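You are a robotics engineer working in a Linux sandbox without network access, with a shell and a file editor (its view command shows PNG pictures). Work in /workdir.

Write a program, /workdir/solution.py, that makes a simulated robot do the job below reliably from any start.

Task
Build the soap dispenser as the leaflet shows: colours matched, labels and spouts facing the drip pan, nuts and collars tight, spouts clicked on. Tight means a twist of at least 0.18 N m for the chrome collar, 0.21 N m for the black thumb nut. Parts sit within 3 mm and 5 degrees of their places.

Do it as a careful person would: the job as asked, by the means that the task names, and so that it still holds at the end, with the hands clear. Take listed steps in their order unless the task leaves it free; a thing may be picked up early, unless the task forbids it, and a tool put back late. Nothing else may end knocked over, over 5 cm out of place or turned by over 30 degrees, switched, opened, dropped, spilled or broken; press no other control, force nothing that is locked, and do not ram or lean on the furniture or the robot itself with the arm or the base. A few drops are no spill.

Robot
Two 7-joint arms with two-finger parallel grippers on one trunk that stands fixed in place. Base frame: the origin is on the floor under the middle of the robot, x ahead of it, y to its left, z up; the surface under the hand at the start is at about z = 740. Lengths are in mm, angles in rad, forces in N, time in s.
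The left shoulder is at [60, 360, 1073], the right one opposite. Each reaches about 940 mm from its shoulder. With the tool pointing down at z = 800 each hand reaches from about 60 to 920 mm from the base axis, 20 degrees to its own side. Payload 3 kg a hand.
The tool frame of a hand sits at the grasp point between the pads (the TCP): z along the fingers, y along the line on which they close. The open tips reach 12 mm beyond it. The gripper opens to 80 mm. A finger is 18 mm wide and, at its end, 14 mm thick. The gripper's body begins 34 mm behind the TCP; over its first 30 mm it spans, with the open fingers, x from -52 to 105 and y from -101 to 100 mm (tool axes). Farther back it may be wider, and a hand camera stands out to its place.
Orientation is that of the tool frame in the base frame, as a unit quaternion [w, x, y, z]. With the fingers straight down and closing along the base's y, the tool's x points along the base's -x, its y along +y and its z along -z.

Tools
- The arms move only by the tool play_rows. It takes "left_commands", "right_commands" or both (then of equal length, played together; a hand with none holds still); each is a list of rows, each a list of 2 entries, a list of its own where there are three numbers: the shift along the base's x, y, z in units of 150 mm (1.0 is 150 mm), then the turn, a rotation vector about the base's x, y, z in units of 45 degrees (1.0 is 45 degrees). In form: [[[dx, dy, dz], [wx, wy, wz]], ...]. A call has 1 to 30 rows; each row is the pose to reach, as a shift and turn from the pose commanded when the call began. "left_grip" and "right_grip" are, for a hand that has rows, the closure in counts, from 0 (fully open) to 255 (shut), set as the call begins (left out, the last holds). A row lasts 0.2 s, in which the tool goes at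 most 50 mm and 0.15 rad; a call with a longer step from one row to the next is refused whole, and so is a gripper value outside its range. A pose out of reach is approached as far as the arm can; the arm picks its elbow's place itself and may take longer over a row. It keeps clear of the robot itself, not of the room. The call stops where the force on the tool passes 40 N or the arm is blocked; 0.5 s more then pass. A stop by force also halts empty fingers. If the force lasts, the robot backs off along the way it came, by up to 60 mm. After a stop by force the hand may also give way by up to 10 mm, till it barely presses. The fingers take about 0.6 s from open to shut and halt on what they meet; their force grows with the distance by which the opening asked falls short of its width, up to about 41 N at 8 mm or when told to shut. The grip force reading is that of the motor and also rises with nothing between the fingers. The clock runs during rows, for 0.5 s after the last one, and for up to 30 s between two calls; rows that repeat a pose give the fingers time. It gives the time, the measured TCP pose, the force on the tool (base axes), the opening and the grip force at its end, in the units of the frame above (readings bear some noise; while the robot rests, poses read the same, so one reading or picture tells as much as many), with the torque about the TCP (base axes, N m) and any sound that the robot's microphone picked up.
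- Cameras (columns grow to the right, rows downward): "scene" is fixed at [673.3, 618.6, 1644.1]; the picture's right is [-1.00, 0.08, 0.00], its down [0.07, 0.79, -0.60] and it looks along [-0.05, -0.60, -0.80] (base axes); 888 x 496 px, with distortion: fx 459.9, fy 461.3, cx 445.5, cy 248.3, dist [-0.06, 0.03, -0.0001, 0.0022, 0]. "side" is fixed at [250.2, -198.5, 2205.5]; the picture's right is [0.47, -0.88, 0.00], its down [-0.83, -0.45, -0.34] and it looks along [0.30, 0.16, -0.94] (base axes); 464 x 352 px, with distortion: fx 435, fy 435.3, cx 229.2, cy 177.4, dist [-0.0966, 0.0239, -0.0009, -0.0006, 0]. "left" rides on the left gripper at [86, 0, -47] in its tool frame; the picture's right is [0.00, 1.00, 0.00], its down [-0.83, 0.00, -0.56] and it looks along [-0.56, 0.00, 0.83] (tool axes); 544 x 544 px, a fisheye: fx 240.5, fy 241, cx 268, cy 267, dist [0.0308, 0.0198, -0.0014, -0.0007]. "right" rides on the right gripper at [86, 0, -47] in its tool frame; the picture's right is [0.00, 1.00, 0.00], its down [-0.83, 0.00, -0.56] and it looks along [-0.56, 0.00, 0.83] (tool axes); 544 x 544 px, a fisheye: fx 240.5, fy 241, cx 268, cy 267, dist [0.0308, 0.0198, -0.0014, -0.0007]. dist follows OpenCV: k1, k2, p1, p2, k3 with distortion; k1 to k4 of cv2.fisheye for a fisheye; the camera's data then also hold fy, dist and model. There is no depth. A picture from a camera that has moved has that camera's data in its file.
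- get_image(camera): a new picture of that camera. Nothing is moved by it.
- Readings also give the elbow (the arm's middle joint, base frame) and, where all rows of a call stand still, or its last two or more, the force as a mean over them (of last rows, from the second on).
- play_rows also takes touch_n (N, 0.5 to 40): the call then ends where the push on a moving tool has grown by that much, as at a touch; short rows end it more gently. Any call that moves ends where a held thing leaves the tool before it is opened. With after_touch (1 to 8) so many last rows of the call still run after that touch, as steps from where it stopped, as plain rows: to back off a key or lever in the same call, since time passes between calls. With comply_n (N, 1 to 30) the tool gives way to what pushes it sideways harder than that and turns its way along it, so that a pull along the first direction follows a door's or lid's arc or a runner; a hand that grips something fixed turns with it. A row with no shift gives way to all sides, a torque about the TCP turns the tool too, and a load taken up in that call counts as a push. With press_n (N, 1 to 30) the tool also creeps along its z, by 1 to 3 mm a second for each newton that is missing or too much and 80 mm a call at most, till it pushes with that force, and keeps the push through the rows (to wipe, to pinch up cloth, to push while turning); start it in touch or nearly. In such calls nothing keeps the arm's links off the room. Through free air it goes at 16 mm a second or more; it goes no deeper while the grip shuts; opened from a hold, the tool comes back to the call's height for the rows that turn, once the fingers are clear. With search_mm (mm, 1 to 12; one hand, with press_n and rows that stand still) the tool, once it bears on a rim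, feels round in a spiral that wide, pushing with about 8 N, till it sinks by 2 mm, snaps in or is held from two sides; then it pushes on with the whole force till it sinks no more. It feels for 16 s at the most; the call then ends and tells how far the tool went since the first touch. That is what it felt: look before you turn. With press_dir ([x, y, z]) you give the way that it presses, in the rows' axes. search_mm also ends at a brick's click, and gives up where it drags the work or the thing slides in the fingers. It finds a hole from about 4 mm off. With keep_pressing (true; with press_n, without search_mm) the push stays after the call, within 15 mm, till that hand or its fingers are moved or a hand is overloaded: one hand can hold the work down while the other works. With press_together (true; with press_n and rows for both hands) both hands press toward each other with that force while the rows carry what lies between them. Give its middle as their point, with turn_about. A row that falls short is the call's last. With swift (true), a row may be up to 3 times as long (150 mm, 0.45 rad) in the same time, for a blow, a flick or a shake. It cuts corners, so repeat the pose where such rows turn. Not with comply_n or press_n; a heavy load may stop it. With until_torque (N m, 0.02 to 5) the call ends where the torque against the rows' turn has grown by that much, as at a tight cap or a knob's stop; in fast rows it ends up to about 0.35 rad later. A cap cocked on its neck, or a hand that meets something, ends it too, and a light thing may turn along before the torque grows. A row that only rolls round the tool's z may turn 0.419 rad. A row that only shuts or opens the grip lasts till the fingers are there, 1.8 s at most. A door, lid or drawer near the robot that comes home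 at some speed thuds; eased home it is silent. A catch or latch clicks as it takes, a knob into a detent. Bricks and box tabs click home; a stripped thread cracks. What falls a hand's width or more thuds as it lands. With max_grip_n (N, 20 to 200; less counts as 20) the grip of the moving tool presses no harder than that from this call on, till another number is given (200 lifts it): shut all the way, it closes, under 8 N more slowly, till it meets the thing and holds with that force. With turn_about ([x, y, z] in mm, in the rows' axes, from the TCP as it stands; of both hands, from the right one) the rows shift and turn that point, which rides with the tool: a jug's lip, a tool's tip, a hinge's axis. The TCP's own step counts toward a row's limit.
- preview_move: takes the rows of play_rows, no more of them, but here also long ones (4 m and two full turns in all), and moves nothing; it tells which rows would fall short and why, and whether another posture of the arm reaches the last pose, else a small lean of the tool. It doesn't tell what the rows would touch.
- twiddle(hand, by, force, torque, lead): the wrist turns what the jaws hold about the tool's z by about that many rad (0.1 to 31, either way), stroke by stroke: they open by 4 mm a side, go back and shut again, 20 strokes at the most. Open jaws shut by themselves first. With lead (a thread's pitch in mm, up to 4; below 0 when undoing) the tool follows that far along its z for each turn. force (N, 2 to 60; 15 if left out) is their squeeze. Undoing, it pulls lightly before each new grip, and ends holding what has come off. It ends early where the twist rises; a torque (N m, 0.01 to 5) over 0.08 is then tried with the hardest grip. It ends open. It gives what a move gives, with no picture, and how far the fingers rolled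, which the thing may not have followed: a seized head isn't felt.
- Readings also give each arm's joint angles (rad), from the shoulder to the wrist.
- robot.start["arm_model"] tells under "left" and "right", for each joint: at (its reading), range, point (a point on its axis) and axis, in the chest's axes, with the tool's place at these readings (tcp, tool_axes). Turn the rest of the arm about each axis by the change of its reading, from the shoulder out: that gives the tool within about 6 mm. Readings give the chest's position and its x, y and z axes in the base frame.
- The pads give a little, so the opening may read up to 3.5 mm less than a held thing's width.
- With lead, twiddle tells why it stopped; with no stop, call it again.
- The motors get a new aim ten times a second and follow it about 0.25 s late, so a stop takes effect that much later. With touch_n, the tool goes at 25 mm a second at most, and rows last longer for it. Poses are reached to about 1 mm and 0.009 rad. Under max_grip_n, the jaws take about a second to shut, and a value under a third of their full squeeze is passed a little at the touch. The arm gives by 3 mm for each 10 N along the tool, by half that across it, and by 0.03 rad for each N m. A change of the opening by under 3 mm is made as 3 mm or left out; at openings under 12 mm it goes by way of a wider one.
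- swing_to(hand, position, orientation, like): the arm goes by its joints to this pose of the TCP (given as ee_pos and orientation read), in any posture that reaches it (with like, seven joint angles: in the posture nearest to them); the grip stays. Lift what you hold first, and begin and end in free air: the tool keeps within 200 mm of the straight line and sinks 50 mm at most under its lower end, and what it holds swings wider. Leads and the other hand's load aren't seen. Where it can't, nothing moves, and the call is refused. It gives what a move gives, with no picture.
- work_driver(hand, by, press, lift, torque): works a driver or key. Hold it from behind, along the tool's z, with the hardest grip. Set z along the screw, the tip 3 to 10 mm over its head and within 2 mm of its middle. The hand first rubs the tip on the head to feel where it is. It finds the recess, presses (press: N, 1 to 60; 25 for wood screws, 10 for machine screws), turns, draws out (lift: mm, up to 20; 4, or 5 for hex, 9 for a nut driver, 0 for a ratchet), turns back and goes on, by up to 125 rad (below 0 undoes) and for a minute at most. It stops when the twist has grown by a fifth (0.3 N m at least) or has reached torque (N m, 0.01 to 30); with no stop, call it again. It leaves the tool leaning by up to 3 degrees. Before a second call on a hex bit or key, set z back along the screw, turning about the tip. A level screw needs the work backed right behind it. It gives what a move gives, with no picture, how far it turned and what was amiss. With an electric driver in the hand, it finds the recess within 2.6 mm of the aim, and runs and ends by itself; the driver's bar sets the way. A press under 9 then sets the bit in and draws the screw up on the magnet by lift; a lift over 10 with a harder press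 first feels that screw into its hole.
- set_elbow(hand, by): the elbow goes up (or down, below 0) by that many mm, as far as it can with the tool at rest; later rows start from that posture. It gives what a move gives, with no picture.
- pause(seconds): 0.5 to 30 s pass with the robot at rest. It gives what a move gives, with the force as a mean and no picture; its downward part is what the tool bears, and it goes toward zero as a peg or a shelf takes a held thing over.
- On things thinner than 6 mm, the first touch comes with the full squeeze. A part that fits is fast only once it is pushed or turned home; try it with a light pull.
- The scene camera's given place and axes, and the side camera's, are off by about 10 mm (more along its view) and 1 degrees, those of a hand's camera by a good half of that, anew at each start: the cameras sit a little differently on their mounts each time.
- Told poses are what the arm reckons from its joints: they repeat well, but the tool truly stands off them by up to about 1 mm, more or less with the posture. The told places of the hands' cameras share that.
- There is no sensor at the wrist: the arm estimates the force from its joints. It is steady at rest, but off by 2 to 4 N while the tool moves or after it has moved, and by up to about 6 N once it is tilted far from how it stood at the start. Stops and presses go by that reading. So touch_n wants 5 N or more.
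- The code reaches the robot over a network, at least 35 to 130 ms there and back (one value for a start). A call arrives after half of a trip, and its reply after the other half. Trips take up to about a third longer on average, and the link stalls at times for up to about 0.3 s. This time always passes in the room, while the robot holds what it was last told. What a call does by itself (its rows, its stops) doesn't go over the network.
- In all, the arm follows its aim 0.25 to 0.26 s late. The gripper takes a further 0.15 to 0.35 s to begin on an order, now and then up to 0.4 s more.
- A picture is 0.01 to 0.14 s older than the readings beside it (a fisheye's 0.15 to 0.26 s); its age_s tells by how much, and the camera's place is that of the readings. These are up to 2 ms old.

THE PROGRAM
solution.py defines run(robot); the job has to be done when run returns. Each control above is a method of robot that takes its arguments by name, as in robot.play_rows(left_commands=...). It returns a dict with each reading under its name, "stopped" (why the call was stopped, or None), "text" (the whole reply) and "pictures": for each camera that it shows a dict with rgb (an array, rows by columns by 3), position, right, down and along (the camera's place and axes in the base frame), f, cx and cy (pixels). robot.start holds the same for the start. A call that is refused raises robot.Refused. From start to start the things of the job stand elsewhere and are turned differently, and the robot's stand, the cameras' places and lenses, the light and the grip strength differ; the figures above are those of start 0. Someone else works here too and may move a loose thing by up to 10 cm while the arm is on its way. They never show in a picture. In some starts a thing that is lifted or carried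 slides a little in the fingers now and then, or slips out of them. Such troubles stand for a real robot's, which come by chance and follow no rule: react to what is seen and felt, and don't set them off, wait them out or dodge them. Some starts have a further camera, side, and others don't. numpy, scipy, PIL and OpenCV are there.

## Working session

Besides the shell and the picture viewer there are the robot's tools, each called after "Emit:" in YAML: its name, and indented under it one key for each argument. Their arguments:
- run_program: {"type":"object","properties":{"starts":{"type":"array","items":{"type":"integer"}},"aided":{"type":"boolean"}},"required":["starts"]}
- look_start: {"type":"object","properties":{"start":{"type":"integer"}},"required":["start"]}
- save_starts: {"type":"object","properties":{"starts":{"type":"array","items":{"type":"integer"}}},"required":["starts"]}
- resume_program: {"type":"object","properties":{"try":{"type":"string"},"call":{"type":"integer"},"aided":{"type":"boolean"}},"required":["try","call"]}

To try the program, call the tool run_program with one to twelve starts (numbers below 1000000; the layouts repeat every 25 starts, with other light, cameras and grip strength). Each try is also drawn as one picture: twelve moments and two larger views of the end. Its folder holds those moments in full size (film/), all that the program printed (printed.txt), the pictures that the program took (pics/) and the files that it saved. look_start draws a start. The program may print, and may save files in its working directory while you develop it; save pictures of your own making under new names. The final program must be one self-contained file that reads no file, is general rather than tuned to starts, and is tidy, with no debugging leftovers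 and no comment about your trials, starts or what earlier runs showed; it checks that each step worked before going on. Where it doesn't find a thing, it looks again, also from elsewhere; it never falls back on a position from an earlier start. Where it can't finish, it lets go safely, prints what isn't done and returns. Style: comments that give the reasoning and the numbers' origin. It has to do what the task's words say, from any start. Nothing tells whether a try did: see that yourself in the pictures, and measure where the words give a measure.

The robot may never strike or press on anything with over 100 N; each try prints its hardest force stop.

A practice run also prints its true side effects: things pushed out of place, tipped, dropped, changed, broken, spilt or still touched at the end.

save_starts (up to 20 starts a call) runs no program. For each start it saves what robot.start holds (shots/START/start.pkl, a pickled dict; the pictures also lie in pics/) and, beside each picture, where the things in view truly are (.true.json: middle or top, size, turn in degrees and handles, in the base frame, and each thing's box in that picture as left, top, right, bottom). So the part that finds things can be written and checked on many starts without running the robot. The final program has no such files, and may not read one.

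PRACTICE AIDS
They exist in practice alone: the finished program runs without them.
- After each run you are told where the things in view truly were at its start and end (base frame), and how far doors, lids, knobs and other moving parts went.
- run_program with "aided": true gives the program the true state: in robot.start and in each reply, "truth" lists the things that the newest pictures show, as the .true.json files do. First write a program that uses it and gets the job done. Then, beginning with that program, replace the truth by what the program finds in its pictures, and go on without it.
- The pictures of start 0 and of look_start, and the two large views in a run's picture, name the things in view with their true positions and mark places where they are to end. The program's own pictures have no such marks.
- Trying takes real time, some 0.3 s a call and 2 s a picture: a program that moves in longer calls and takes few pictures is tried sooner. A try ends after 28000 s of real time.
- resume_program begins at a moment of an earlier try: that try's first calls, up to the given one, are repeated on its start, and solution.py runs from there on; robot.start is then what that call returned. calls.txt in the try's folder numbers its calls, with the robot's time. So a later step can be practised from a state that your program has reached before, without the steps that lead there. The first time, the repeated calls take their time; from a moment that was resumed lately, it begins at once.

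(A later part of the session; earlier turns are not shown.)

```bash
cd /workdir && cat src/55_scout.py src/40_arm.py
```

```text
# --------------------------------------------------------------------------------------------
# Getting about, and looking for things.
# --------------------------------------------------------------------------------------------

HIGH = TABLE + 160           # an empty hand travels with its tips over a flask, wherever that is put


class Trouble(Exception):
    """A step did not go as it should. The message tells what was seen or felt."""


class Slip(Trouble):
    def __init__(self):
        super().__init__("it slipped out of the fingers")


class Missing(Trouble):
    """A part was looked for everywhere in vain."""


class Scout:
    """Moves the hands through free air, and keeps the world up to date with their cameras."""

    # For the left hand, from the mat's middle: x, y, height, yaw, lean and its heading. The right
    # hand does the same mirrored. Together they see each spot of the table from several sides.
    SURVEY = ((-75, 130, 212, 0, 0, 0), (-35, 70, 202, -10, 22, 0), (-65, 400, 222, 20, 0, 0),
              (-15, 330, 222, 70, 12, 90), (5, 330, 227, -90, 0, 0), (-75, 130, 187, -90, 25, -90),
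              (-65, 220, 197, -140, 22, 90), (15, 190, 237, -180, 0, 0))

    def __init__(self, robot):
        self.robot, self.readings, self.world = robot, dict(robot.start), World()
        self.arms = [Arm(robot, self.readings, name, robot.start["arm_model"][name]) for name in ("left", "right")]
        self.planner = Planner(self.world, self.arms)
        self.surveys = 0

    def travel(self, arm, T, gap=None, rest=0):
        if self.world.mat.T is None:
            rows = arm.sweep(arm.pose, T)
        elif arm.part:
            # A load is carried low, unless something whose place isn't known may be in its way.
            load = place(arm.hold, arm.part.kind.skin[::len(arm.part.kind.skin) // 200 + 1])
            hanging = -(load @ T[2, :3]).min()
            rows = self.planner.route(arm, T, load, HIGH - 30 + hanging if self.missing() else 0)
        else:
            rows = self.planner.route(arm, T, lowest=HIGH)
        stopped = arm.play(rows + [T] * rest, gap)
        if arm.part and not arm.holding:
            raise Slip()
        if apart(arm.pose, T)[0] > 5:
            raise Trouble(f"the {arm.name} hand did not get there ({stopped})")

    def park(self, arm):
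        """Beside the robot, out of the other arm's way and clear of the table."""
        T = tool_at((520, arm.side * 670, 1030))
        if max(apart(arm.pose, T)) > 5:
            self.travel(arm, T)
        if arm.skew > 0.35:
            arm.straighten()

    def look(self, arm, T=None, gap=None):
        """A picture from where the hand is, or from a pose. A picture is up to 0.26 s old, so the
        hand rests for two rows first."""
        if T is not None:
            self.park(self.arms[arm is self.arms[0]])
            if arm.skew > 0.8 and not arm.part and arm.pose[2, 2] < -0.98:
                self.park(arm)
            self.travel(arm, T, gap, rest=2)
        arm.view = View(self.robot.get_image(camera=arm.name)["pictures"][arm.name], arm.camera, arm.told, arm.gap)
        return arm.view

    def survey(self):
        """Pictures of the whole table; each time from somewhat other places."""
        views, (dx, dy, spin) = [], ((0, 0, 0), (-40, -60, 25), (25, 50, -25))[self.surveys % 3]
        self.surveys += 1
        for arm in self.arms:
            for x, y, z, yaw, lean, towards in self.SURVEY:
                T = tool_at(place(self.world.mat.T, (x + dx, arm.side * (y + dy), z)), arm.side * (yaw + spin), leaning(lean, arm.side * towards))
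                T = arm.drawn_in(T, 12)
                if arm.reaches(T):
                    views.append(self.look(arm, T, 80))
        return views

    def missing(self):
        return [part for part in self.world.parts
                if part.T is None and part not in (self.world.leaflet, *(arm.part for arm in self.arms))]

    def search_table(self, views, strict=1.0):
        x, y, _ = self.world.mat.T[:3, 3]
        self.world.search(self.missing(), views, (x - 203, y - 570), (x + 262, y + 570), strict)
        self.find_labels(views)

    def find_labels(self, views):
        for part in self.world.known():
            if part.faces is not None:
                self.world.find_label(part, views)

    def begin(self):
        """Find the mat, learn from it how the cameras sit, and find the kit."""
        world, views = self.world, []
        for x, y, z in ((470, 430, 1020), (560, 250, 1080), (560, 560, 1080)):
            views += [self.look(arm, tool_at((x, arm.side * y, z))) for arm in self.arms]
            if world.find_mat(views) > 0.25:
                break
            world.mat.T = None
        else:
            raise Trouble("the mat is not to be seen")
        views, mat, base, bar = self.survey(), world.mat, world.base, world.bar
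        calibrate(views, [mat], lambda thing: Solids(), (30, 20, 12, 8, 5, 4), "teal")
        calibrate(views, [mat], lambda thing: Solids(), (5, 4, 3, 3, 2))
        # The kit comes with the base in the mat's middle and with the bar, the tiles and the pumps
        # in their holders. That is tried first; what isn't seen there is searched for like the rest.
        base.T, bar.T = mat.T @ shift(35, 0, 12), world.holders(bar)[0]
        others = lambda thing: world.solids(thing)
        calibrate(views, [mat, base, bar], others, (5, 4, 4, 3, 3, 2.5, 2, 2))
        for arm in self.arms:
            centre_on_pads(arm.camera, views)
        calibrate(views, [mat, base, bar], others, (4, 3, 2.5, 2, 2), mounts=False)
        world.find_leaflet(views)
        for part in (base, bar, *world.tiles, *world.pumps):
            for T in world.holders(part) if part.T is None else [part.T]:
                near = world.best_views(part, T, views)
                evidence, T = world.refine(part, T, near, FLAT) if near else (0, T)
                part.T = None
                if evidence > part.kind.seen:
                    part.find(T, near)
                    break
        self.search_table(views)

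    def look_round(self, points, count, heights, normals=None, without=None):
        """Pictures of the points from different sides, with the TCP at any of the heights."""
        world, centre, choices = self.world, points.mean(0), []
        others, relief = world.solids(without), world.relief()
        for arm in self.arms:
            tools = np.array([arm.drawn_in(tool_at((*centre[:2], z), yaw) @ shift(back, 0, 0), 10)
                              for yaw in range(0, 360, 30) for z in heights for back in (0, 45)])
            room = np.isfinite(self.planner.cost(arm, raised(tools, -15), 70, 90, 15, relief))
            for T in tools[room]:
                view = arm.view.moved(T)
                sight = view.eye - points
                square_on = 1 if normals is None else np.maximum((unit(sight) * normals).sum(1) - 0.25, 0)
                worth = (view.sees(points) & ~others.hide(points, view.eye, 2)) * square_on / (sight ** 2).sum(1)
                if worth.any():
                    choices.append([worth, unit(view.eye - centre), arm, T])
        chosen, need = [], np.ones(len(points))
        while choices and len(chosen) < count:
            # What has been seen matters less from then on, and a change of arms takes time.
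            best = max(choices, key=lambda c: c[0] @ need * (1 if any(c[2] is d[2] for d in chosen) else 0.7))
            chosen.append(best)
            need[best[0] > 0] *= 0.5
            choices = [c for c in choices if angle_between(c[1], best[1]) > 28]
        return [self.look(arm, T, 80) for _, _, arm, T in sorted(chosen, key=lambda c: (c[2] is not chosen[0][2], c[2].twist(c[3])))]

    def review(self, point):
        """Look at all that is within reach of a drop or of someone's 10 cm from a point. What is
        no longer where it was is searched for there, with all else that is missing."""
        world = self.world
        spots = np.array([(point[0] + x, point[1] + y, 0) for x in range(-120, 121, 40) for y in range(-120, 121, 40)], float)
        spots[:, 2] = world.relief().at(spots) + 8
        views = self.look_round(spots[spots[:, 2] > TABLE], 5, (HIGH, HIGH + 45))
        self.confirm([part for part in world.known() if np.linalg.norm((part.middle - point)[:2]) < 120 + part.kind.radius], views)
        world.search([part for part in self.missing() if part.last is not None], views, point[:2] - 200, point[:2] + 200)
        self.find_labels(views)

    def confirm(self, parts, views):
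        """Fit parts anew. Those count as lost whose place is well in view and bears no sign of them."""
        world = self.world
        if world.base in parts and world.base.placed:
            evidence, T = world.refine_base(views)
            if evidence > world.base.kind.seen and world.base.off(T) > 1.5:
                world.move(world.base, T)
        for part in parts:
            near = world.best_views(part, part.T, views)
            if near and part not in (world.base, world.leaflet) and not world.locked(part):
                evidence, T = world.refine(part, part.T, near, SNUG if part.placed else FLAT)
                if evidence > part.kind.seen:
                    if not part.placed and part.off(T) > 2:
                        part.T, part.views, part.inspected = T, near, False
                elif evidence < (0.4 if part.placed else 0.8) * part.kind.seen and world.witness(part, T, near)[1] > 30:
                    part.lose()

    def measure_hosts(self, part):
        """Measure from several sides where the base stands, and the part on it that this one goes on."""
        world, base = self.world, self.world.base
        points = place(base.T, base.shape.edges[::10, :3])
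        views = self.look_round(np.vstack([points, place(part.seat, part.shape.edges[::10, :3])]), 4, (HIGH, HIGH + 45), without=base)
        evidence, T = world.refine_base(views)
        if evidence < base.kind.seen:
            # What stands on the base is left out of the search for it, and then moved with it.
            views = self.survey()
            with world.supposing({other: None for other in world.known() if other.placed}):
                world.search([base], views, points.mean(0)[:2] - 280, points.mean(0)[:2] + 280)
                T = base.T
            if T is None:
                raise Missing("the base is nowhere to be seen")
        world.move(base, T)
        if part.host is not base:
            world.move(part.host, world.refine(part.host, part.host.T, views, SNUG)[1])

    def find(self, part):
        """Look for a lost part: first round the place where it was, then twice over the whole table.
        In the end a fainter sign of it will do, as it is looked at closely before it is touched."""
        if part.T is None and part.last is not None:
            self.review(place(part.last, part.kind.middle))
        for strict in (1.0, 0.75):
            if part.T is None:
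                self.search_table(self.survey(), strict)
        if part.T is None:
            raise Missing("it is nowhere to be seen")

    def close_ups(self, part):
        top = place(part.T, part.kind.skin)[:, 2].max()
        return self.look_round(place(part.T, part.shape.edges[::len(part.shape.edges) // 20 + 1, :3]), 3,
                               top + np.array([45, 80, 120, 160]), without=part)

    def inspect(self, part, views=None):
        """How a part leans or lies is only told well enough from close by."""
        views, middle, wide = views or self.close_ups(part), part.middle, 45 + part.kind.radius
        part.last, part.T = part.T, None
        self.world.search([part], views, middle[:2] - wide, middle[:2] + wide, 0.85)
        if part.T is None:
            part.ghosts.append(middle)
            part.lose()
            raise Trouble("it is not where it was")
        part.inspected = len(views) > 1
        self.find_labels(views)

    def look_at_face(self, part, face):
        """A picture of the place where the label is if the part has this pose."""
        points = place(face, part.kind.label.reshape(-1, 3)[::4])
        return self.look_round(points, 1, points[:, 2].mean() + np.array([40, 80, 125]), -face[:3, 0], part)

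    def look_for_label(self, part):
        """Look at the places that have not been seen well, until the label is found."""
        for face in part.T @ part.kind.likes:
            k = np.abs(part.T @ part.kind.likes - face).sum((1, 2)).argmin()      # the pose turns as more is seen
            if part.faces is not None and part.faces[k, 1] < 0.15:
                self.find_labels(self.look_at_face(part, face))


# --------------------------------------------------------------------------------------------
# The arms.
# --------------------------------------------------------------------------------------------

DOWN = turn(Y, 180)          # fingers straight down, the camera on the robot's side
ROW_MM, ROW_DEG, ROWS = 48.0, 8.3, 30      # a little under play_rows' 50 mm and 0.15 rad


def tool_at(position, yaw=0.0, pointing=-Z):
    """A tool pose: turned by yaw about the vertical, then leaned to point the given way."""
    return shift(position) @ swing(-Z, pointing) @ turn(Z, yaw) @ DOWN


def leaning(degrees, towards):
    """The direction that leans from straight down by so much, towards the given heading."""
    a, b = np.radians([degrees, towards])
    return np.array([np.sin(a) * np.cos(b), np.sin(a) * np.sin(b), -np.cos(a)])


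def between(A, B, step=ROW_MM, angle=ROW_DEG):
    """Poses on the straight way from A (left out) to B."""
    distance, degrees = apart(A, B)
    n = max(1, int(np.ceil(max(distance / step, degrees / angle))))
    way = np.r_[B[:3, 3] - A[:3, 3], rotation_vector(B @ inverse(A))]
    return [about(A[:3, 3], screw(way * k / n)) @ A for k in range(1, n + 1)]


class Arm:
    """One arm: what it can reach, and its moves. All arms share the latest readings."""

    # From arm_model: shoulder to elbow and elbow to wrist, the wrist's offset from the tool's
    # axis, how far behind the TCP that is, and the forearm's slant against its own joint axis.
    UPPER, FORE, OFFSET, BEHIND, SLANT = 326.6, 392.8, 88.0, 207.0, 12.1

    def __init__(self, robot, readings, name, model):
        self.robot, self.readings, self.name = robot, readings, name
        self.side = 1 if name == "left" else -1
        self.shoulder = np.add(readings["chest position"], model["point"][1])
        self.last_joint = np.array(model["range"][6])
        self.camera = Camera()
        self.view = None                   # its camera's latest picture
        self.part = self.hold = None       # what it holds, and that part's pose in the tool's frame
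        self.width = 0.0                   # of that part, between the pads

    def read(self, key):
        return self.readings[f"{self.name}_{key}"]

    @property
    def told(self):
        w, *v = self.read("orientation")
        return pose(self.read("ee_pos"), Rotation.from_quat([*v, w]).as_matrix())

    @property
    def pose(self):
        return self.camera.drift @ self.told

    @property
    def gap(self):
        return self.read("finger_gap")

    @property
    def holding(self):
        """The opening may read 3.5 mm under a held thing's width; empty jaws shut to 0."""
        return max(self.width - 4.5, 0.8) < self.gap < self.width + 2.5 and self.read("finger_force") > 8

    def twist(self, T):
        """The tool's yaw against the arm's own plane, which the last joint has to make up."""
        x, z = T[..., :3, 0], T[..., :3, 2]
        level = x - (x[..., 2:] / (z[..., 2:] - 1.000001)) * (z - Z)
        out = T[..., :3, 3] - self.BEHIND * z - self.shoulder
        degrees = np.degrees(np.arctan2(-level[..., 1], -level[..., 0]) - np.arctan2(out[..., 1], out[..., 0]))
        middle = self.side * np.degrees(self.last_joint.mean())
        return middle + wrap(degrees - middle)

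    def posture(self, T):
        """For tool poses: mm of reach to spare, degrees to spare at the wrist, the wrist's place."""
        z = T[..., :3, 2]
        out = T[..., :3, 3] - self.BEHIND * z - self.shoulder
        across = out - z * (out * z).sum(-1, keepdims=True)
        wrist = out - self.OFFSET * unit(across)
        span = np.linalg.norm(wrist, axis=-1)
        spare = self.UPPER + self.FORE - span
        cosine = (span ** 2 + self.FORE ** 2 - self.UPPER ** 2) / (2 * span * self.FORE)
        forearm = np.degrees(np.arcsin(wrist[..., 2] / span) - np.arccos(np.clip(cosine, -1, 1))) - self.SLANT
        pitch = np.degrees(np.arctan2(z[..., 2], (z * unit(out * [1, 1, 0])).sum(-1)))
        pitch = np.where(pitch > 0, pitch - 360, pitch)
        lean = np.degrees(np.arccos(np.clip(-z[..., 2], -1, 1)))
        # A lean is partly made by the forearm's roll, which uses up some of the last joint's range.
        half = np.degrees(np.ptp(self.last_joint)) / 2
        roll = half - np.abs(self.twist(T) - self.side * np.degrees(self.last_joint.mean())) - 0.3 * lean
        # The sixth joint lets the tool point up to 33 degrees beyond the forearm.
        return spare, np.minimum(roll, 33 - (pitch - forearm)), wrist + self.shoulder

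    def reaches(self, T, spare=3.5):
        """Within 15 degrees of a joint's end the arm starts to give up position for turn."""
        length, degrees, _ = self.posture(T)
        return (length >= spare) & (degrees >= 15)

    def drawn_in(self, T, spare=3.5):
        """The pose, moved towards the shoulder as far as it takes to bring it within reach."""
        for _ in range(3):
            T = shift(unit((self.shoulder - T[:3, 3]) * [1, 1, 0]) * max(spare - self.posture(T)[0], 0)) @ T
        return T

    def sweep(self, A, B):
        """Poses from A (left out) to B through free air: the long way round where the wrist needs
        it, and drawn in towards the shoulder where the straight way is out of reach."""
        twists = self.twist(A), self.twist(B)
        n = max(1, np.linalg.norm(B[:3, 3] - A[:3, 3]) / ROW_MM, abs(twists[1] - twists[0]) / 20,
                angle_between(A[:3, 2], B[:3, 2]) / 10)
        share = np.linspace(0, 1, 4 * int(np.ceil(n)) + 1)
        wanted = min(12, self.posture(A)[0], self.posture(B)[0])
        fine = [A]
        for s in share[1:-1]:
            T = tool_at(A[:3, 3] * (1 - s) + B[:3, 3] * s, 0, A[:3, 2] * (1 - s) + B[:3, 2] * s)
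            fine.append(self.drawn_in(T @ turn(Z, self.twist(T) - twists[0] * (1 - s) - twists[1] * s), wanted))
        return self.pace(fine + [B])

    @staticmethod
    def pace(fine):
        """Rows as long as are allowed, evenly along a finely given way."""
        steps = [apart(A, B) for A, B in zip(fine, fine[1:])]
        time = np.cumsum([0] + [max(d / ROW_MM, a / ROW_DEG, 1e-9) for d, a in steps])
        rows = []
        for t in np.linspace(0, time[-1], int(np.ceil(time[-1])) + 1)[1:]:
            k = min(np.searchsorted(time, t), len(time) - 1)
            A, B = fine[k - 1], fine[k]
            way = np.r_[B[:3, 3] - A[:3, 3], rotation_vector(B @ inverse(A))]
            rows.append(about(A[:3, 3], screw(way * (t - time[k - 1]) / (time[k] - time[k - 1]))) @ A)
        return rows

    def play(self, poses, gap=None, **options):
        """Go through the poses. Returns why the arm stopped, or None. The rows are reckoned from the
        measured pose, which takes out what the arm fell short by; under load its aim stays ahead."""
        origin, heard = self.pose, []
        for first in range(0, len(poses), ROWS):
            batch = poses[first:first + ROWS]
            rows = [[((T[:3, 3] - origin[:3, 3]) / 150).tolist(),
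                     (rotation_vector(T @ inverse(origin)) / (np.pi / 4)).tolist()] for T in batch]
            if gap is not None:
                options[self.name + "_grip"] = int(round(255 * (1 - gap / 80)))
            reply = self.robot.play_rows(**{self.name + "_commands": rows}, **options)
            heard.append(reply.get("heard") or "")
            self.readings.update(reply, heard=" ".join(heard))
            if reply["stopped"]:
                return reply["stopped"]
            origin = batch[-1]
        return None

    def line(self, T, step=ROW_MM, rest=0, **options):
        return self.play(between(self.pose, T, step) + [T] * rest, **options)

    def roll(self, degrees, step, pitch, **options):
        """Turn clockwise about the vertical, sinking with a thread. No error in the pose is taken
        out: against a part that is held, that would drag the base along."""
        start, angles = self.pose, np.linspace(0, degrees, int(np.ceil(abs(degrees) / step)) + 1)[1:]
        return self.play([shift(0, 0, -pitch * a / 360) @ about(start[:3, 3], turn(Z, -a)) @ start for a in angles], **options)

    def grip(self, gap, **options):
        return self.play([self.pose], gap=gap, **options)

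    def feel(self):
        """Press down and feel round in a spiral, till what is held sinks into its place."""
        return self.play([self.pose] * 3, press_n=8, search_mm=3, press_dir=[0, 0, -1])

    @property
    def skew(self):
        """How far the upper arm is rolled (rad). posture() takes the elbow to be straight up, at 0."""
        return abs(self.read("joint angles")[2])

    def straighten(self):
        """Bring the elbow back up; the arm's own choice lets it wander off in the course of many moves."""
        pose = dict(position=self.read("ee_pos"), orientation=self.read("orientation"))
        self.readings.update(self.robot.swing_to(hand=self.name, like=[-0.6, 0.1, 0, 2.1, 0, 1, -0.6], **pose))
```

```bash
cd /workdir && cat src/50_plan.py
```

```text
# --------------------------------------------------------------------------------------------
# Planning: which hand takes a part how, and where it is set down on the way if need be.
# --------------------------------------------------------------------------------------------

HOVER = 65.0                 # over a grasp by this much, the hand's camera has the part in its middle
DESCENT = 20.0               # mm a row: in the 0.25 s that a stop takes, the arm's give then adds under 50 N


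def grip(point, below, width, headings, most, spare=(16, 10), cost=0.0, rest=0, fine=90, aside=(0,), rolls=(0,)):
    """A family of grips on a part that rests in the given way.

    The pads meet at the point (in the part's frame) and reach no more than `below` under it. They
    close along y turned by a heading, and the tool leans about that line by up to `most`. The
    jaws open by `spare` more than the width. Only leans up to `fine` may fit the part into place.
    To get a part out of a corner, the pads may also stand aside (mm) or close askew (rolls).
    """
    return types.SimpleNamespace(**locals())


ALONG_X, ALONG_Y = (90, 270), (0, 180)
ACROSS_ARM = (0, 20, 40, 140, 160, 180, 200, 220, 320, 340)
CORNER = dict(cost=2, fine=-1, aside=(0, -6, 6), rolls=(0, -12, 12))
GRIPS = {
    # The pan's wall is pinched: beside the tile slots there is no room for a finger outside it.
    "pan": [grip((-22, y, 9.5), 4.5, 2.5, ALONG_X, 42, (14,), abs(y) / 25) for y in (0, -35, 35)]
           + [grip((0, y, 9), 6, 47, ALONG_X, 42, cost=2, fine=-1) for y in (0, -35, 35)]
           + [grip((0, -93.5, 9.5), 4.5, 2.5, ALONG_Y, 42, (14,), 3, fine=-1)],
    # By its tab, with the finger tips over the rim of the pan that it goes into; or across its width.
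    "grid": [grip((0, 0, 16), 4, 4, ALONG_X, 42, (12,))]
            + [grip((0, y, 5), below, 39, ALONG_X, 42, (12, 8), 2 + abs(y) / 30 + (below < 3), fine=-1)
               for y in (0, -25, 25, -50, 50, -75, 75) for below in (4, 1.5)],
    # By its ends, with the tips clear of the pocket's lip behind its slot. Pinched by its faces, it
    # would lean over between the pads.
    "tile": [grip((-2, 0, 22), 6, 44, ALONG_Y, 42, (12, 8)), grip((0, 0, 6), 6, 44, ALONG_Y, 56, (12, 8), rest=3, fine=-1),
             *(grip((0, 0, z), 1.5, 44, ALONG_Y, 56, (12, 8), 1, rest) for rest in (1, 2) for z in (21, 25))],
    "flask": [grip((0, 0, 102), 9, 24, range(0, 360, 15), 63, (20, 12), 0.5, fine=42),
              grip((0, 0, 79), 8, 48, range(0, 360, 90), 49),
              *(grip((0, 0, z), 9, 48, range(0, 360, 90), 126, cost=1, fine=56) for z in (64, 35)),
              grip((0, 0, 45), 9, 48, range(0, 360, 90), 126, (10,), 2, fine=-1, aside=(-8, 8))],
    # Where it lies at the start, only fingers through two of its holes can lean far enough to reach it.
    "bar": [grip((0, y, 3), 2.7, 42, ALONG_X, 21, (14, 10), abs(y) / 18) for y in (0, -36, 36)]
           + [grip((0, -36, 2.5), below, 46, ALONG_Y, 28, (12,), 3, fine=-1) for below in (2.1, 5.5)],
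    "nut": [grip((0, 0, 9), 6, 27, (0,), 49, fine=21), grip((0, 0, 9), 7, 27, ALONG_X, 42, rest=1, fine=-1),
            grip((0, 0, 9), 4.5, 27, (0,), 42, rest=2, fine=-1)],
    "pump": [grip((0, 0, 20), 7.5, 8, (0,), 42, (16,)), grip((0, 0, 24), 7, 8, ALONG_X, 49, (16,), 2, 1)],
    "collar": [grip((0, 0, 11), 6, 34, (0,), 49, fine=21)],
    # One that lies on its side is taken from the tip of its arm to its back, to turn it about that
    # arm, or by its ends, to bring it to where there is room for that.
    "spout": [grip((0, 0, 14), 7, 23.5, ACROSS_ARM, 42, fine=28)]
             + [grip((-22.9, 0, 15), 6.3, 69.3, ALONG_X, 49, (10.7,), rest=rest, fine=-1) for rest in (1, 2, 3)]
             + [grip((0, 0, 11.5), below, 23, ALONG_Y, 21, cost=cost, rest=rest, fine=-1)
                for rest in (1, 2, 3) for below, cost in ((8, 0), (2, 1))]
             + [grip((0, 0, 18), 5, 23.5, ACROSS_ARM, 56, (9,), **CORNER),
                grip((-22.9, 0, 16), 5, 69.3, ALONG_X, 56, (10.7,), **CORNER),
                *(grip((x, 0, 17), 4, 7.6, ALONG_Y, 56, (9,), **CORNER) for x in (-30, -48))]}


class Grasps:
    """All ways to hold a kind of part: tool poses in the part's frame, and what goes with each."""

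    def __init__(self, kind):
        rows, skin = [], kind.shape.solids.skin(2 if kind.radius < 45 else 3)
        for g in GRIPS[kind.name]:
            rest, shut = kind.rests[g.rest], hand_solids(g.width + 4)
            near = skin[np.linalg.norm(skin - g.point, axis=1) < 120]
            for towards, lean, aside in itertools.product(g.headings, range(-g.most, g.most + 1, 7), g.aside):
                R = turn(Y, lean) @ DOWN
                side = 1 if lean >= 0 else -1
                # From the finger's lowest corner the point lies up and, unless the finger stands
                # on that corner, inward.
                inward = -9 * side * np.cos(np.radians(2 * lean))
                to_point = place(R, (-9 * side, 0, 12.25)) + g.below * Z + (inward + aside) * X
                if abs(lean) > 90:
                    to_point = 3 * R[:3, 2] + aside * X
                at_point = inverse(rest) @ shift(place(rest, g.point)) @ turn(Z, towards)
                local = place(inverse(at_point @ shift(-to_point) @ R), near)
                if shut.only(slice(0, 4)).distance(local).min() > 0.2 and shut.only(slice(4, 8)).distance(local).min() > 2.5:
                    rows += [(at_point @ turn(X, roll) @ shift(-to_point) @ R, g.width, g.width + spare,
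                              g.cost + (spare != g.spare[0]) + abs(aside) / 4 + abs(roll) / 5, abs(lean) <= g.fine)
                             for spare in g.spare for roll in g.rolls]
        self.T, self.width, self.opening, self.cost, self.fine = map(np.array, zip(*rows))
        n = kind.fold or 24
        self.spins = np.array([turn(Z, 360 * k / n) for k in range(n)])


class Planner:
    STAGE = 6.0              # a setting down costs as much as leaning the tool by 60 degrees more

    def __init__(self, world, arms):
        self.world, self.arms, self.grasps = world, arms, {}
        hand = hand_solids(0)
        parts = [hand.only([k]).skin(spacing) for k, spacing in enumerate((4.6, 7, 4.6, 7, 11.5, 11.5, 23, 11.5))]
        self.points = np.concatenate(parts)
        self.fingers = sum(len(p) for p in parts[:4])
        # As the jaws open, a finger's inner face marks where it was and its outer face where it gets to.
        y = self.points[:, 1]
        self.side = np.concatenate([np.full(len(p), s) for p, s in zip(parts, (1, 1, -1, -1, 0, 0, 0, 0))])
        self.outer = np.clip(np.abs(y) / 14.5, 0, 1)
        self.ball = np.array([leaning(a, b) for a in range(0, 91, 18) for b in range(0, 360, 360 // (1 + a // 5))])

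    def hand_points(self, arm, tools, width, opening):
        """Points on the hand, the wrist and the forearm's end for each tool pose; the fingers' come first."""
        local = np.repeat(self.points[None], len(tools), 0)
        width, opening = np.reshape(width, (-1, 1)), np.reshape(opening, (-1, 1))
        local[..., 1] += self.side * (width + self.outer * (opening - width)) / 2
        wrist = arm.posture(tools)[2][:, None]
        forearm = wrist + 120 * unit(arm.shoulder - wrist)
        return np.concatenate([local @ tools[:, :3, :3].transpose(0, 2, 1) + tools[:, None, :3, 3],
                               wrist + 72 * self.ball, forearm + 62 * self.ball], 1)

    def cost(self, arm, tools, width, opening, rise, relief):
        """How awkward it is to bring the hand straight down to each tool pose; infinite if it can't be done."""
        cost = np.full(len(tools), np.inf)
        k = np.flatnonzero(arm.reaches(tools) & arm.reaches(raised(tools, rise)) & (tools[:, 2, 2] < -0.45))
        for k in np.array_split(k, len(k) // 200 + 1):
            points = self.hand_points(arm, tools[k], *(np.broadcast_to(w, len(tools))[k] for w in (width, opening)))
            fingers, body = points[:, :self.fingers], points[:, self.fingers:]
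            clear = [(p[..., 2] - relief.at(p, margin)).min(1, initial=1e3) > over
                     for p, margin, over in ((fingers, 2, 0.1), (body, 4, 3), (fingers, 6, 0.1), (body, 12, 8))]
            length, degrees, _ = arm.posture(tools[k])
            awkward = (np.degrees(np.arccos(np.clip(-tools[k, 2, 2], -1, 1))) / 10 + 1.5 * ~clear[2] + 1.0 * ~clear[3]
                       + np.maximum(1 - length / 15, 0) + np.maximum(1.5 - degrees / 20, 0) + np.abs(arm.twist(tools[k])) / 300)
            cost[k] = np.where(clear[0] & clear[1], awkward, np.inf)
        return cost

    def ways(self, grasps, poses, rise, relief, wanted=True, letting_go=False):
        """For a part at any of the poses (pose, grasp, 4, 4): the least cost by arm and grasp, and
        the pose that has it."""
        poses = np.broadcast_to(poses, (len(poses), len(grasps.T), 4, 4))
        opening = np.minimum(grasps.opening, grasps.width + 12) if letting_go else grasps.opening
        cost = np.full((len(self.arms), *poses.shape[:2]), np.inf)
        for a, arm in enumerate(self.arms):
            g = np.flatnonzero(np.broadcast_to(wanted, (len(self.arms), len(grasps.T)))[a])
            if len(g):
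                tools = (poses[:, g] @ grasps.T[g]).reshape(-1, 4, 4)
                widths = (np.tile(w[g], len(poses)) for w in (grasps.width, opening))
                cost[a][:, g] = self.cost(arm, tools, *widths, rise, relief).reshape(len(poses), -1)
        return cost.min(1) + grasps.cost, poses[cost.argmin(1), np.arange(len(grasps.T))]

    @staticmethod
    def rise(part, T, relief):
        """How far a part has to come up from this pose to be free of what is round it."""
        skin = place(T, part.kind.skin)
        return max((relief.at(skin, 4) - skin[:, 2]).max(), 5)

    def spots(self, part, rest, relief, away):
        """Free places on the mat for a part that rests so, where both hands get at it best, each
        with a cost for being cramped or near the points in `away`. What can't stand goes into a holder."""
        if rest[2, 2] > 0.9 and not part.kind.stands:
            return [(T @ turn(Z, yaw), 0) for T in self.world.holders(part) for yaw in (0, 180)
                    if not len(away) or np.linalg.norm(place(T, part.kind.middle) - part.middle) > 25]
        mat = self.world.mat.T
        room = Relief(Solids(), distance_to(np.abs(relief.z - mat[2, 3]) > 0.5))
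        centres = place(mat, np.stack(np.meshgrid(np.arange(-145, 60, 8.0), np.arange(-370, 371, 16.0), [0.0]), -1).reshape(-1, 3))
        # The hand's body reaches about 100 mm to each side of what it takes.
        near = np.maximum(150 - np.linalg.norm(centres[:, None, :2] - np.reshape(away, (-1, 3))[:, :2], axis=2).min(1, initial=150), 0)
        farther_arm = np.max([np.linalg.norm((centres - arm.shoulder)[:, :2], axis=1) for arm in self.arms], axis=0)
        rest = shift(-place(rest, part.kind.middle) * [1, 1, 0]) @ rest
        outline = place(rest, part.kind.skin[::len(part.kind.skin) // 120 + 1])
        yaws = np.arange(0, 360 if rest[2, 2] ** 2 < 0.99 else 360 / part.kind.fold if part.kind.fold else 1, 30)
        found = []
        for yaw in yaws + heading(mat[:3, 0]):
            free = room.at(centres[:, None] + place(turn(Z, yaw), outline)).min(1)
            merit = np.where(free > 5 + part.kind.radius / 25, 3 * np.minimum(free, 30) - np.maximum(farther_arm, 740) - 10 * near, -np.inf)
            for _ in range(3 if len(yaws) > 6 else 6):
                k = merit.argmax()
                if merit[k] > -np.inf:
                    found.append((shift(centres[k]) @ turn(Z, yaw) @ rest, max(1.5 - free[k] / 14, 0) + near[k] / 10))
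                merit[np.linalg.norm(centres - centres[k], axis=1) < 70] = -np.inf
        return found

    @staticmethod
    def tipped(kind, grasps, T, degrees):
        """The part at a pose, tipped about each grasp's closing line and standing on its edge."""
        R = np.zeros((len(grasps.T), 4, 4)) + np.eye(4)
        R[:, :3, :3] = Rotation.from_rotvec(grasps.T[:, :3, 1] * np.radians(degrees)).as_matrix()
        poses = T @ shift(kind.middle) @ R @ shift(-kind.middle)
        skin = kind.skin[::len(kind.skin) // 300 + 1]
        poses[:, 2, 3] = place(T, skin)[:, 2].min() - (poses[:, 2, :3] @ skin.T).min(1)
        return poses

    def take(self, part, relief):
        """The grasps of a part's kind, and their costs and the part's pose for taking it where it is."""
        if part.kind not in self.grasps:
            self.grasps[part.kind] = Grasps(part.kind)
        grasps, rise = self.grasps[part.kind], max(self.rise(part, part.T, relief) + 20, HOVER)
        return grasps, *self.ways(grasps, (part.T @ grasps.spins)[:, None], rise, relief)

    def plan(self, part, goal, aside=False, away=()):
        """The next move that brings a part towards its goal, or None. With `aside`, it is to be
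        set down on the mat in any case."""
        kind, relief = part.kind, self.world.relief(part)
        grasps, take, start = self.take(part, relief)
        for T in part.misses:
            take += 4 * (np.abs(start @ grasps.T - T)[..., :3, :3].max((-1, -2)) < 0.3)
        if not np.isfinite(take).any():
            return None
        fit_in, to = self.ways(grasps, (goal @ grasps.spins)[:, None], self.rise(part, goal, relief) + 20, relief, grasps.fine, True)
        set_down, down_at = np.full(take.shape, np.inf), to.copy()
        direct = np.inf if aside else fit_in
        # Costs are worked out backwards from the goal: by way of one place on the mat, and failing
        # that by way of two. A part let go of on its edge, tipped by up to 24 degrees, falls onto its foot.
        upright, plain = kind.rests[:1], grasps.cost < 2
        now = kind.nearest_rest(part.T)
        lying = [now] + [rest for rest in kind.unheld if rest[2, 2] < 0.75 and not np.allclose(rest, now)]
        for rests, more in ((upright, False), (upright, plain), (lying if part.T[2, 2] < 0.75 else upright, False)):
            if (take + direct).min() < self.STAGE + 2 or np.isfinite(take + set_down).any():
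                break
            onward = np.minimum(fit_in, set_down)
            stages = [(crowded + self.STAGE + (self.ways(grasps, (T @ grasps.spins)[:, None], HOVER, relief, np.isfinite(onward))[0]
                                               + onward).min(), T) for rest in rests for T, crowded in self.spots(part, rest, relief, away)]
            for value, T in sorted(stages, key=lambda stage: stage[0])[:30]:
                turned_over = part.T[2, :3] @ T[2, :3] < 0.75 and kind.fold or part.T[2, 2] < 0.75 <= T[2, 2]
                for tip in (0, -12, 12, -24, 24) if turned_over and (kind.stands or T[2, 2] < 0.75) else (0,):
                    if np.isfinite(value):
                        poses = np.array([self.tipped(kind, grasps, S, tip) for S in T @ grasps.spins])
                        cost, at = self.ways(grasps, poses, HOVER, relief, np.isfinite(take) | more, True)
                        cost += value + abs(tip) / 8
                        better = cost < set_down
                        set_down[better], down_at[better] = cost[better], at[better]
        total = take + np.minimum(direct, set_down)
        a, g = np.unravel_index(total.argmin(), total.shape)
        if not np.isfinite(total[a, g]):
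            return None
        final = not aside and fit_in[a, g] <= set_down[a, g]
        return types.SimpleNamespace(arm=self.arms[a], start=start[a, g], grasp=grasps.T[g], width=grasps.width[g],
                                     opening=grasps.opening[g], to=(to if final else down_at)[a, g], final=final, cost=total[a, g])

    def push(self, arm, part):
        """Tool poses to begin and end a push on a small part with the tube of the pump in hand,
        which reaches where the hand's body has no room. Or None. It goes towards the nearest place
        that is 70 mm from all that is tall, and no farther from the robot than the base."""
        world, pump, skin = self.world, arm.part.kind.skin, place(part.T, part.kind.skin)
        with_it, without, floor = world.relief(), world.relief(part), skin[:, 2].min()
        cramped = distance_to(without.z > floor + 45) < 70
        cramped[int(world.base.T[0, 3]) - Relief.LOW[0]:] = True
        to_go = Relief(Solids(), distance_to(~cramped))
        foot = skin[skin[:, 2] < floor + 8]
        # The tube's end stays 5 mm over the ground: pushed that low, the part slides and doesn't tip.
        centre = np.r_[foot[:, :2].mean(0), floor + 5 - pump[:, 2].min()]
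        clear = lambda points, relief, margin=2: (points[..., 2] > relief.at(points, margin)).all()
        pushes = []
        for way in (leaning(90, towards) for towards in range(0, 360, 6)):
            start, steps = centre - 17.5 * way, np.linspace(0, 32, 9)[:, None, None] * way
            if clear(pump + start, with_it) and clear(pump + start + steps, without) and clear(foot + 2 * Z + steps, without, -1):
                pushes.append((to_go.at(centre + 30 * way), start, start + 35 * way))
        holds = np.array([turn(Z, spin) @ inverse(arm.hold) for spin in range(0, 360, 15)])
        for _, *ends in sorted(pushes, key=lambda push: push[0]):
            cost = sum(self.cost(arm, shift(end) @ holds, arm.width, arm.width, 45, with_it) for end in ends)
            if np.isfinite(cost).any():
                return [shift(end) @ holds[cost.argmin()] for end in ends]
        return None

    def route(self, arm, B, load=None, lowest=0.0):
        """Rows to a tool pose: straight up, across at the lowest height that clears everything by
        15 mm, and straight down. The load is points in the tool's frame."""
        A, relief = arm.pose, self.world.relief()
        tops = [raised(T, max(lowest - T[2, 3], 0)) for T in (A, B)]
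        for _ in range(6):
            tops = [arm.drawn_in(T) for T in tops]
            across = arm.sweep(*tops)
            fine = np.array([tops[0]] + [T for a, b in zip([tops[0]] + across, across) for T in between(a, b, 14, 4)])
            points = self.hand_points(arm, fine, arm.gap, 80 if load is None else arm.gap)
            if load is not None:
                points = np.concatenate([points, load @ fine[:, :3, :3].transpose(0, 2, 1) + fine[:, None, :3, 3]], 1)
            lack = (relief.at(points, 12) + 15 - points[..., 2]).max(1)
            if lack.max() < 1:
                break
            level = (fine[:, 2, 3] + lack)[lack > 0].max()
            tops = [raised(T, max(level - T[2, 3], 0)) for T in tops]
        if load is not None:
            # A load rises only where it has to, by a slope that ends a good row early: if it slips,
            # it has less far to fall.
            need, k = np.maximum(fine[:, 2, 3] + lack, lowest), np.arange(len(fine))
            need = (need - 14 * np.maximum(np.abs(k[:, None] - k) - 4, 0)).max(1)
            need[0], need[-1] = max(need[0], A[2, 3]), max(need[-1], B[2, 3])
            need = np.minimum(np.maximum.accumulate(need), np.maximum.accumulate(need[::-1])[::-1])
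            fine = [arm.drawn_in(raised(T, min(z - T[2, 3], 0))) for T, z in zip(fine, need)]
            tops, across = [fine[0], fine[-1]], arm.pace(fine)
        # A row is repeated at each corner, or the arm would cut it.
        up = between(A, tops[0]) + tops[:1] if apart(A, tops[0])[0] > 2 else []
        down = tops[1:] + between(tops[1], B, DESCENT) if apart(B, tops[1])[0] > 0.01 else []
        return up + across + down
```

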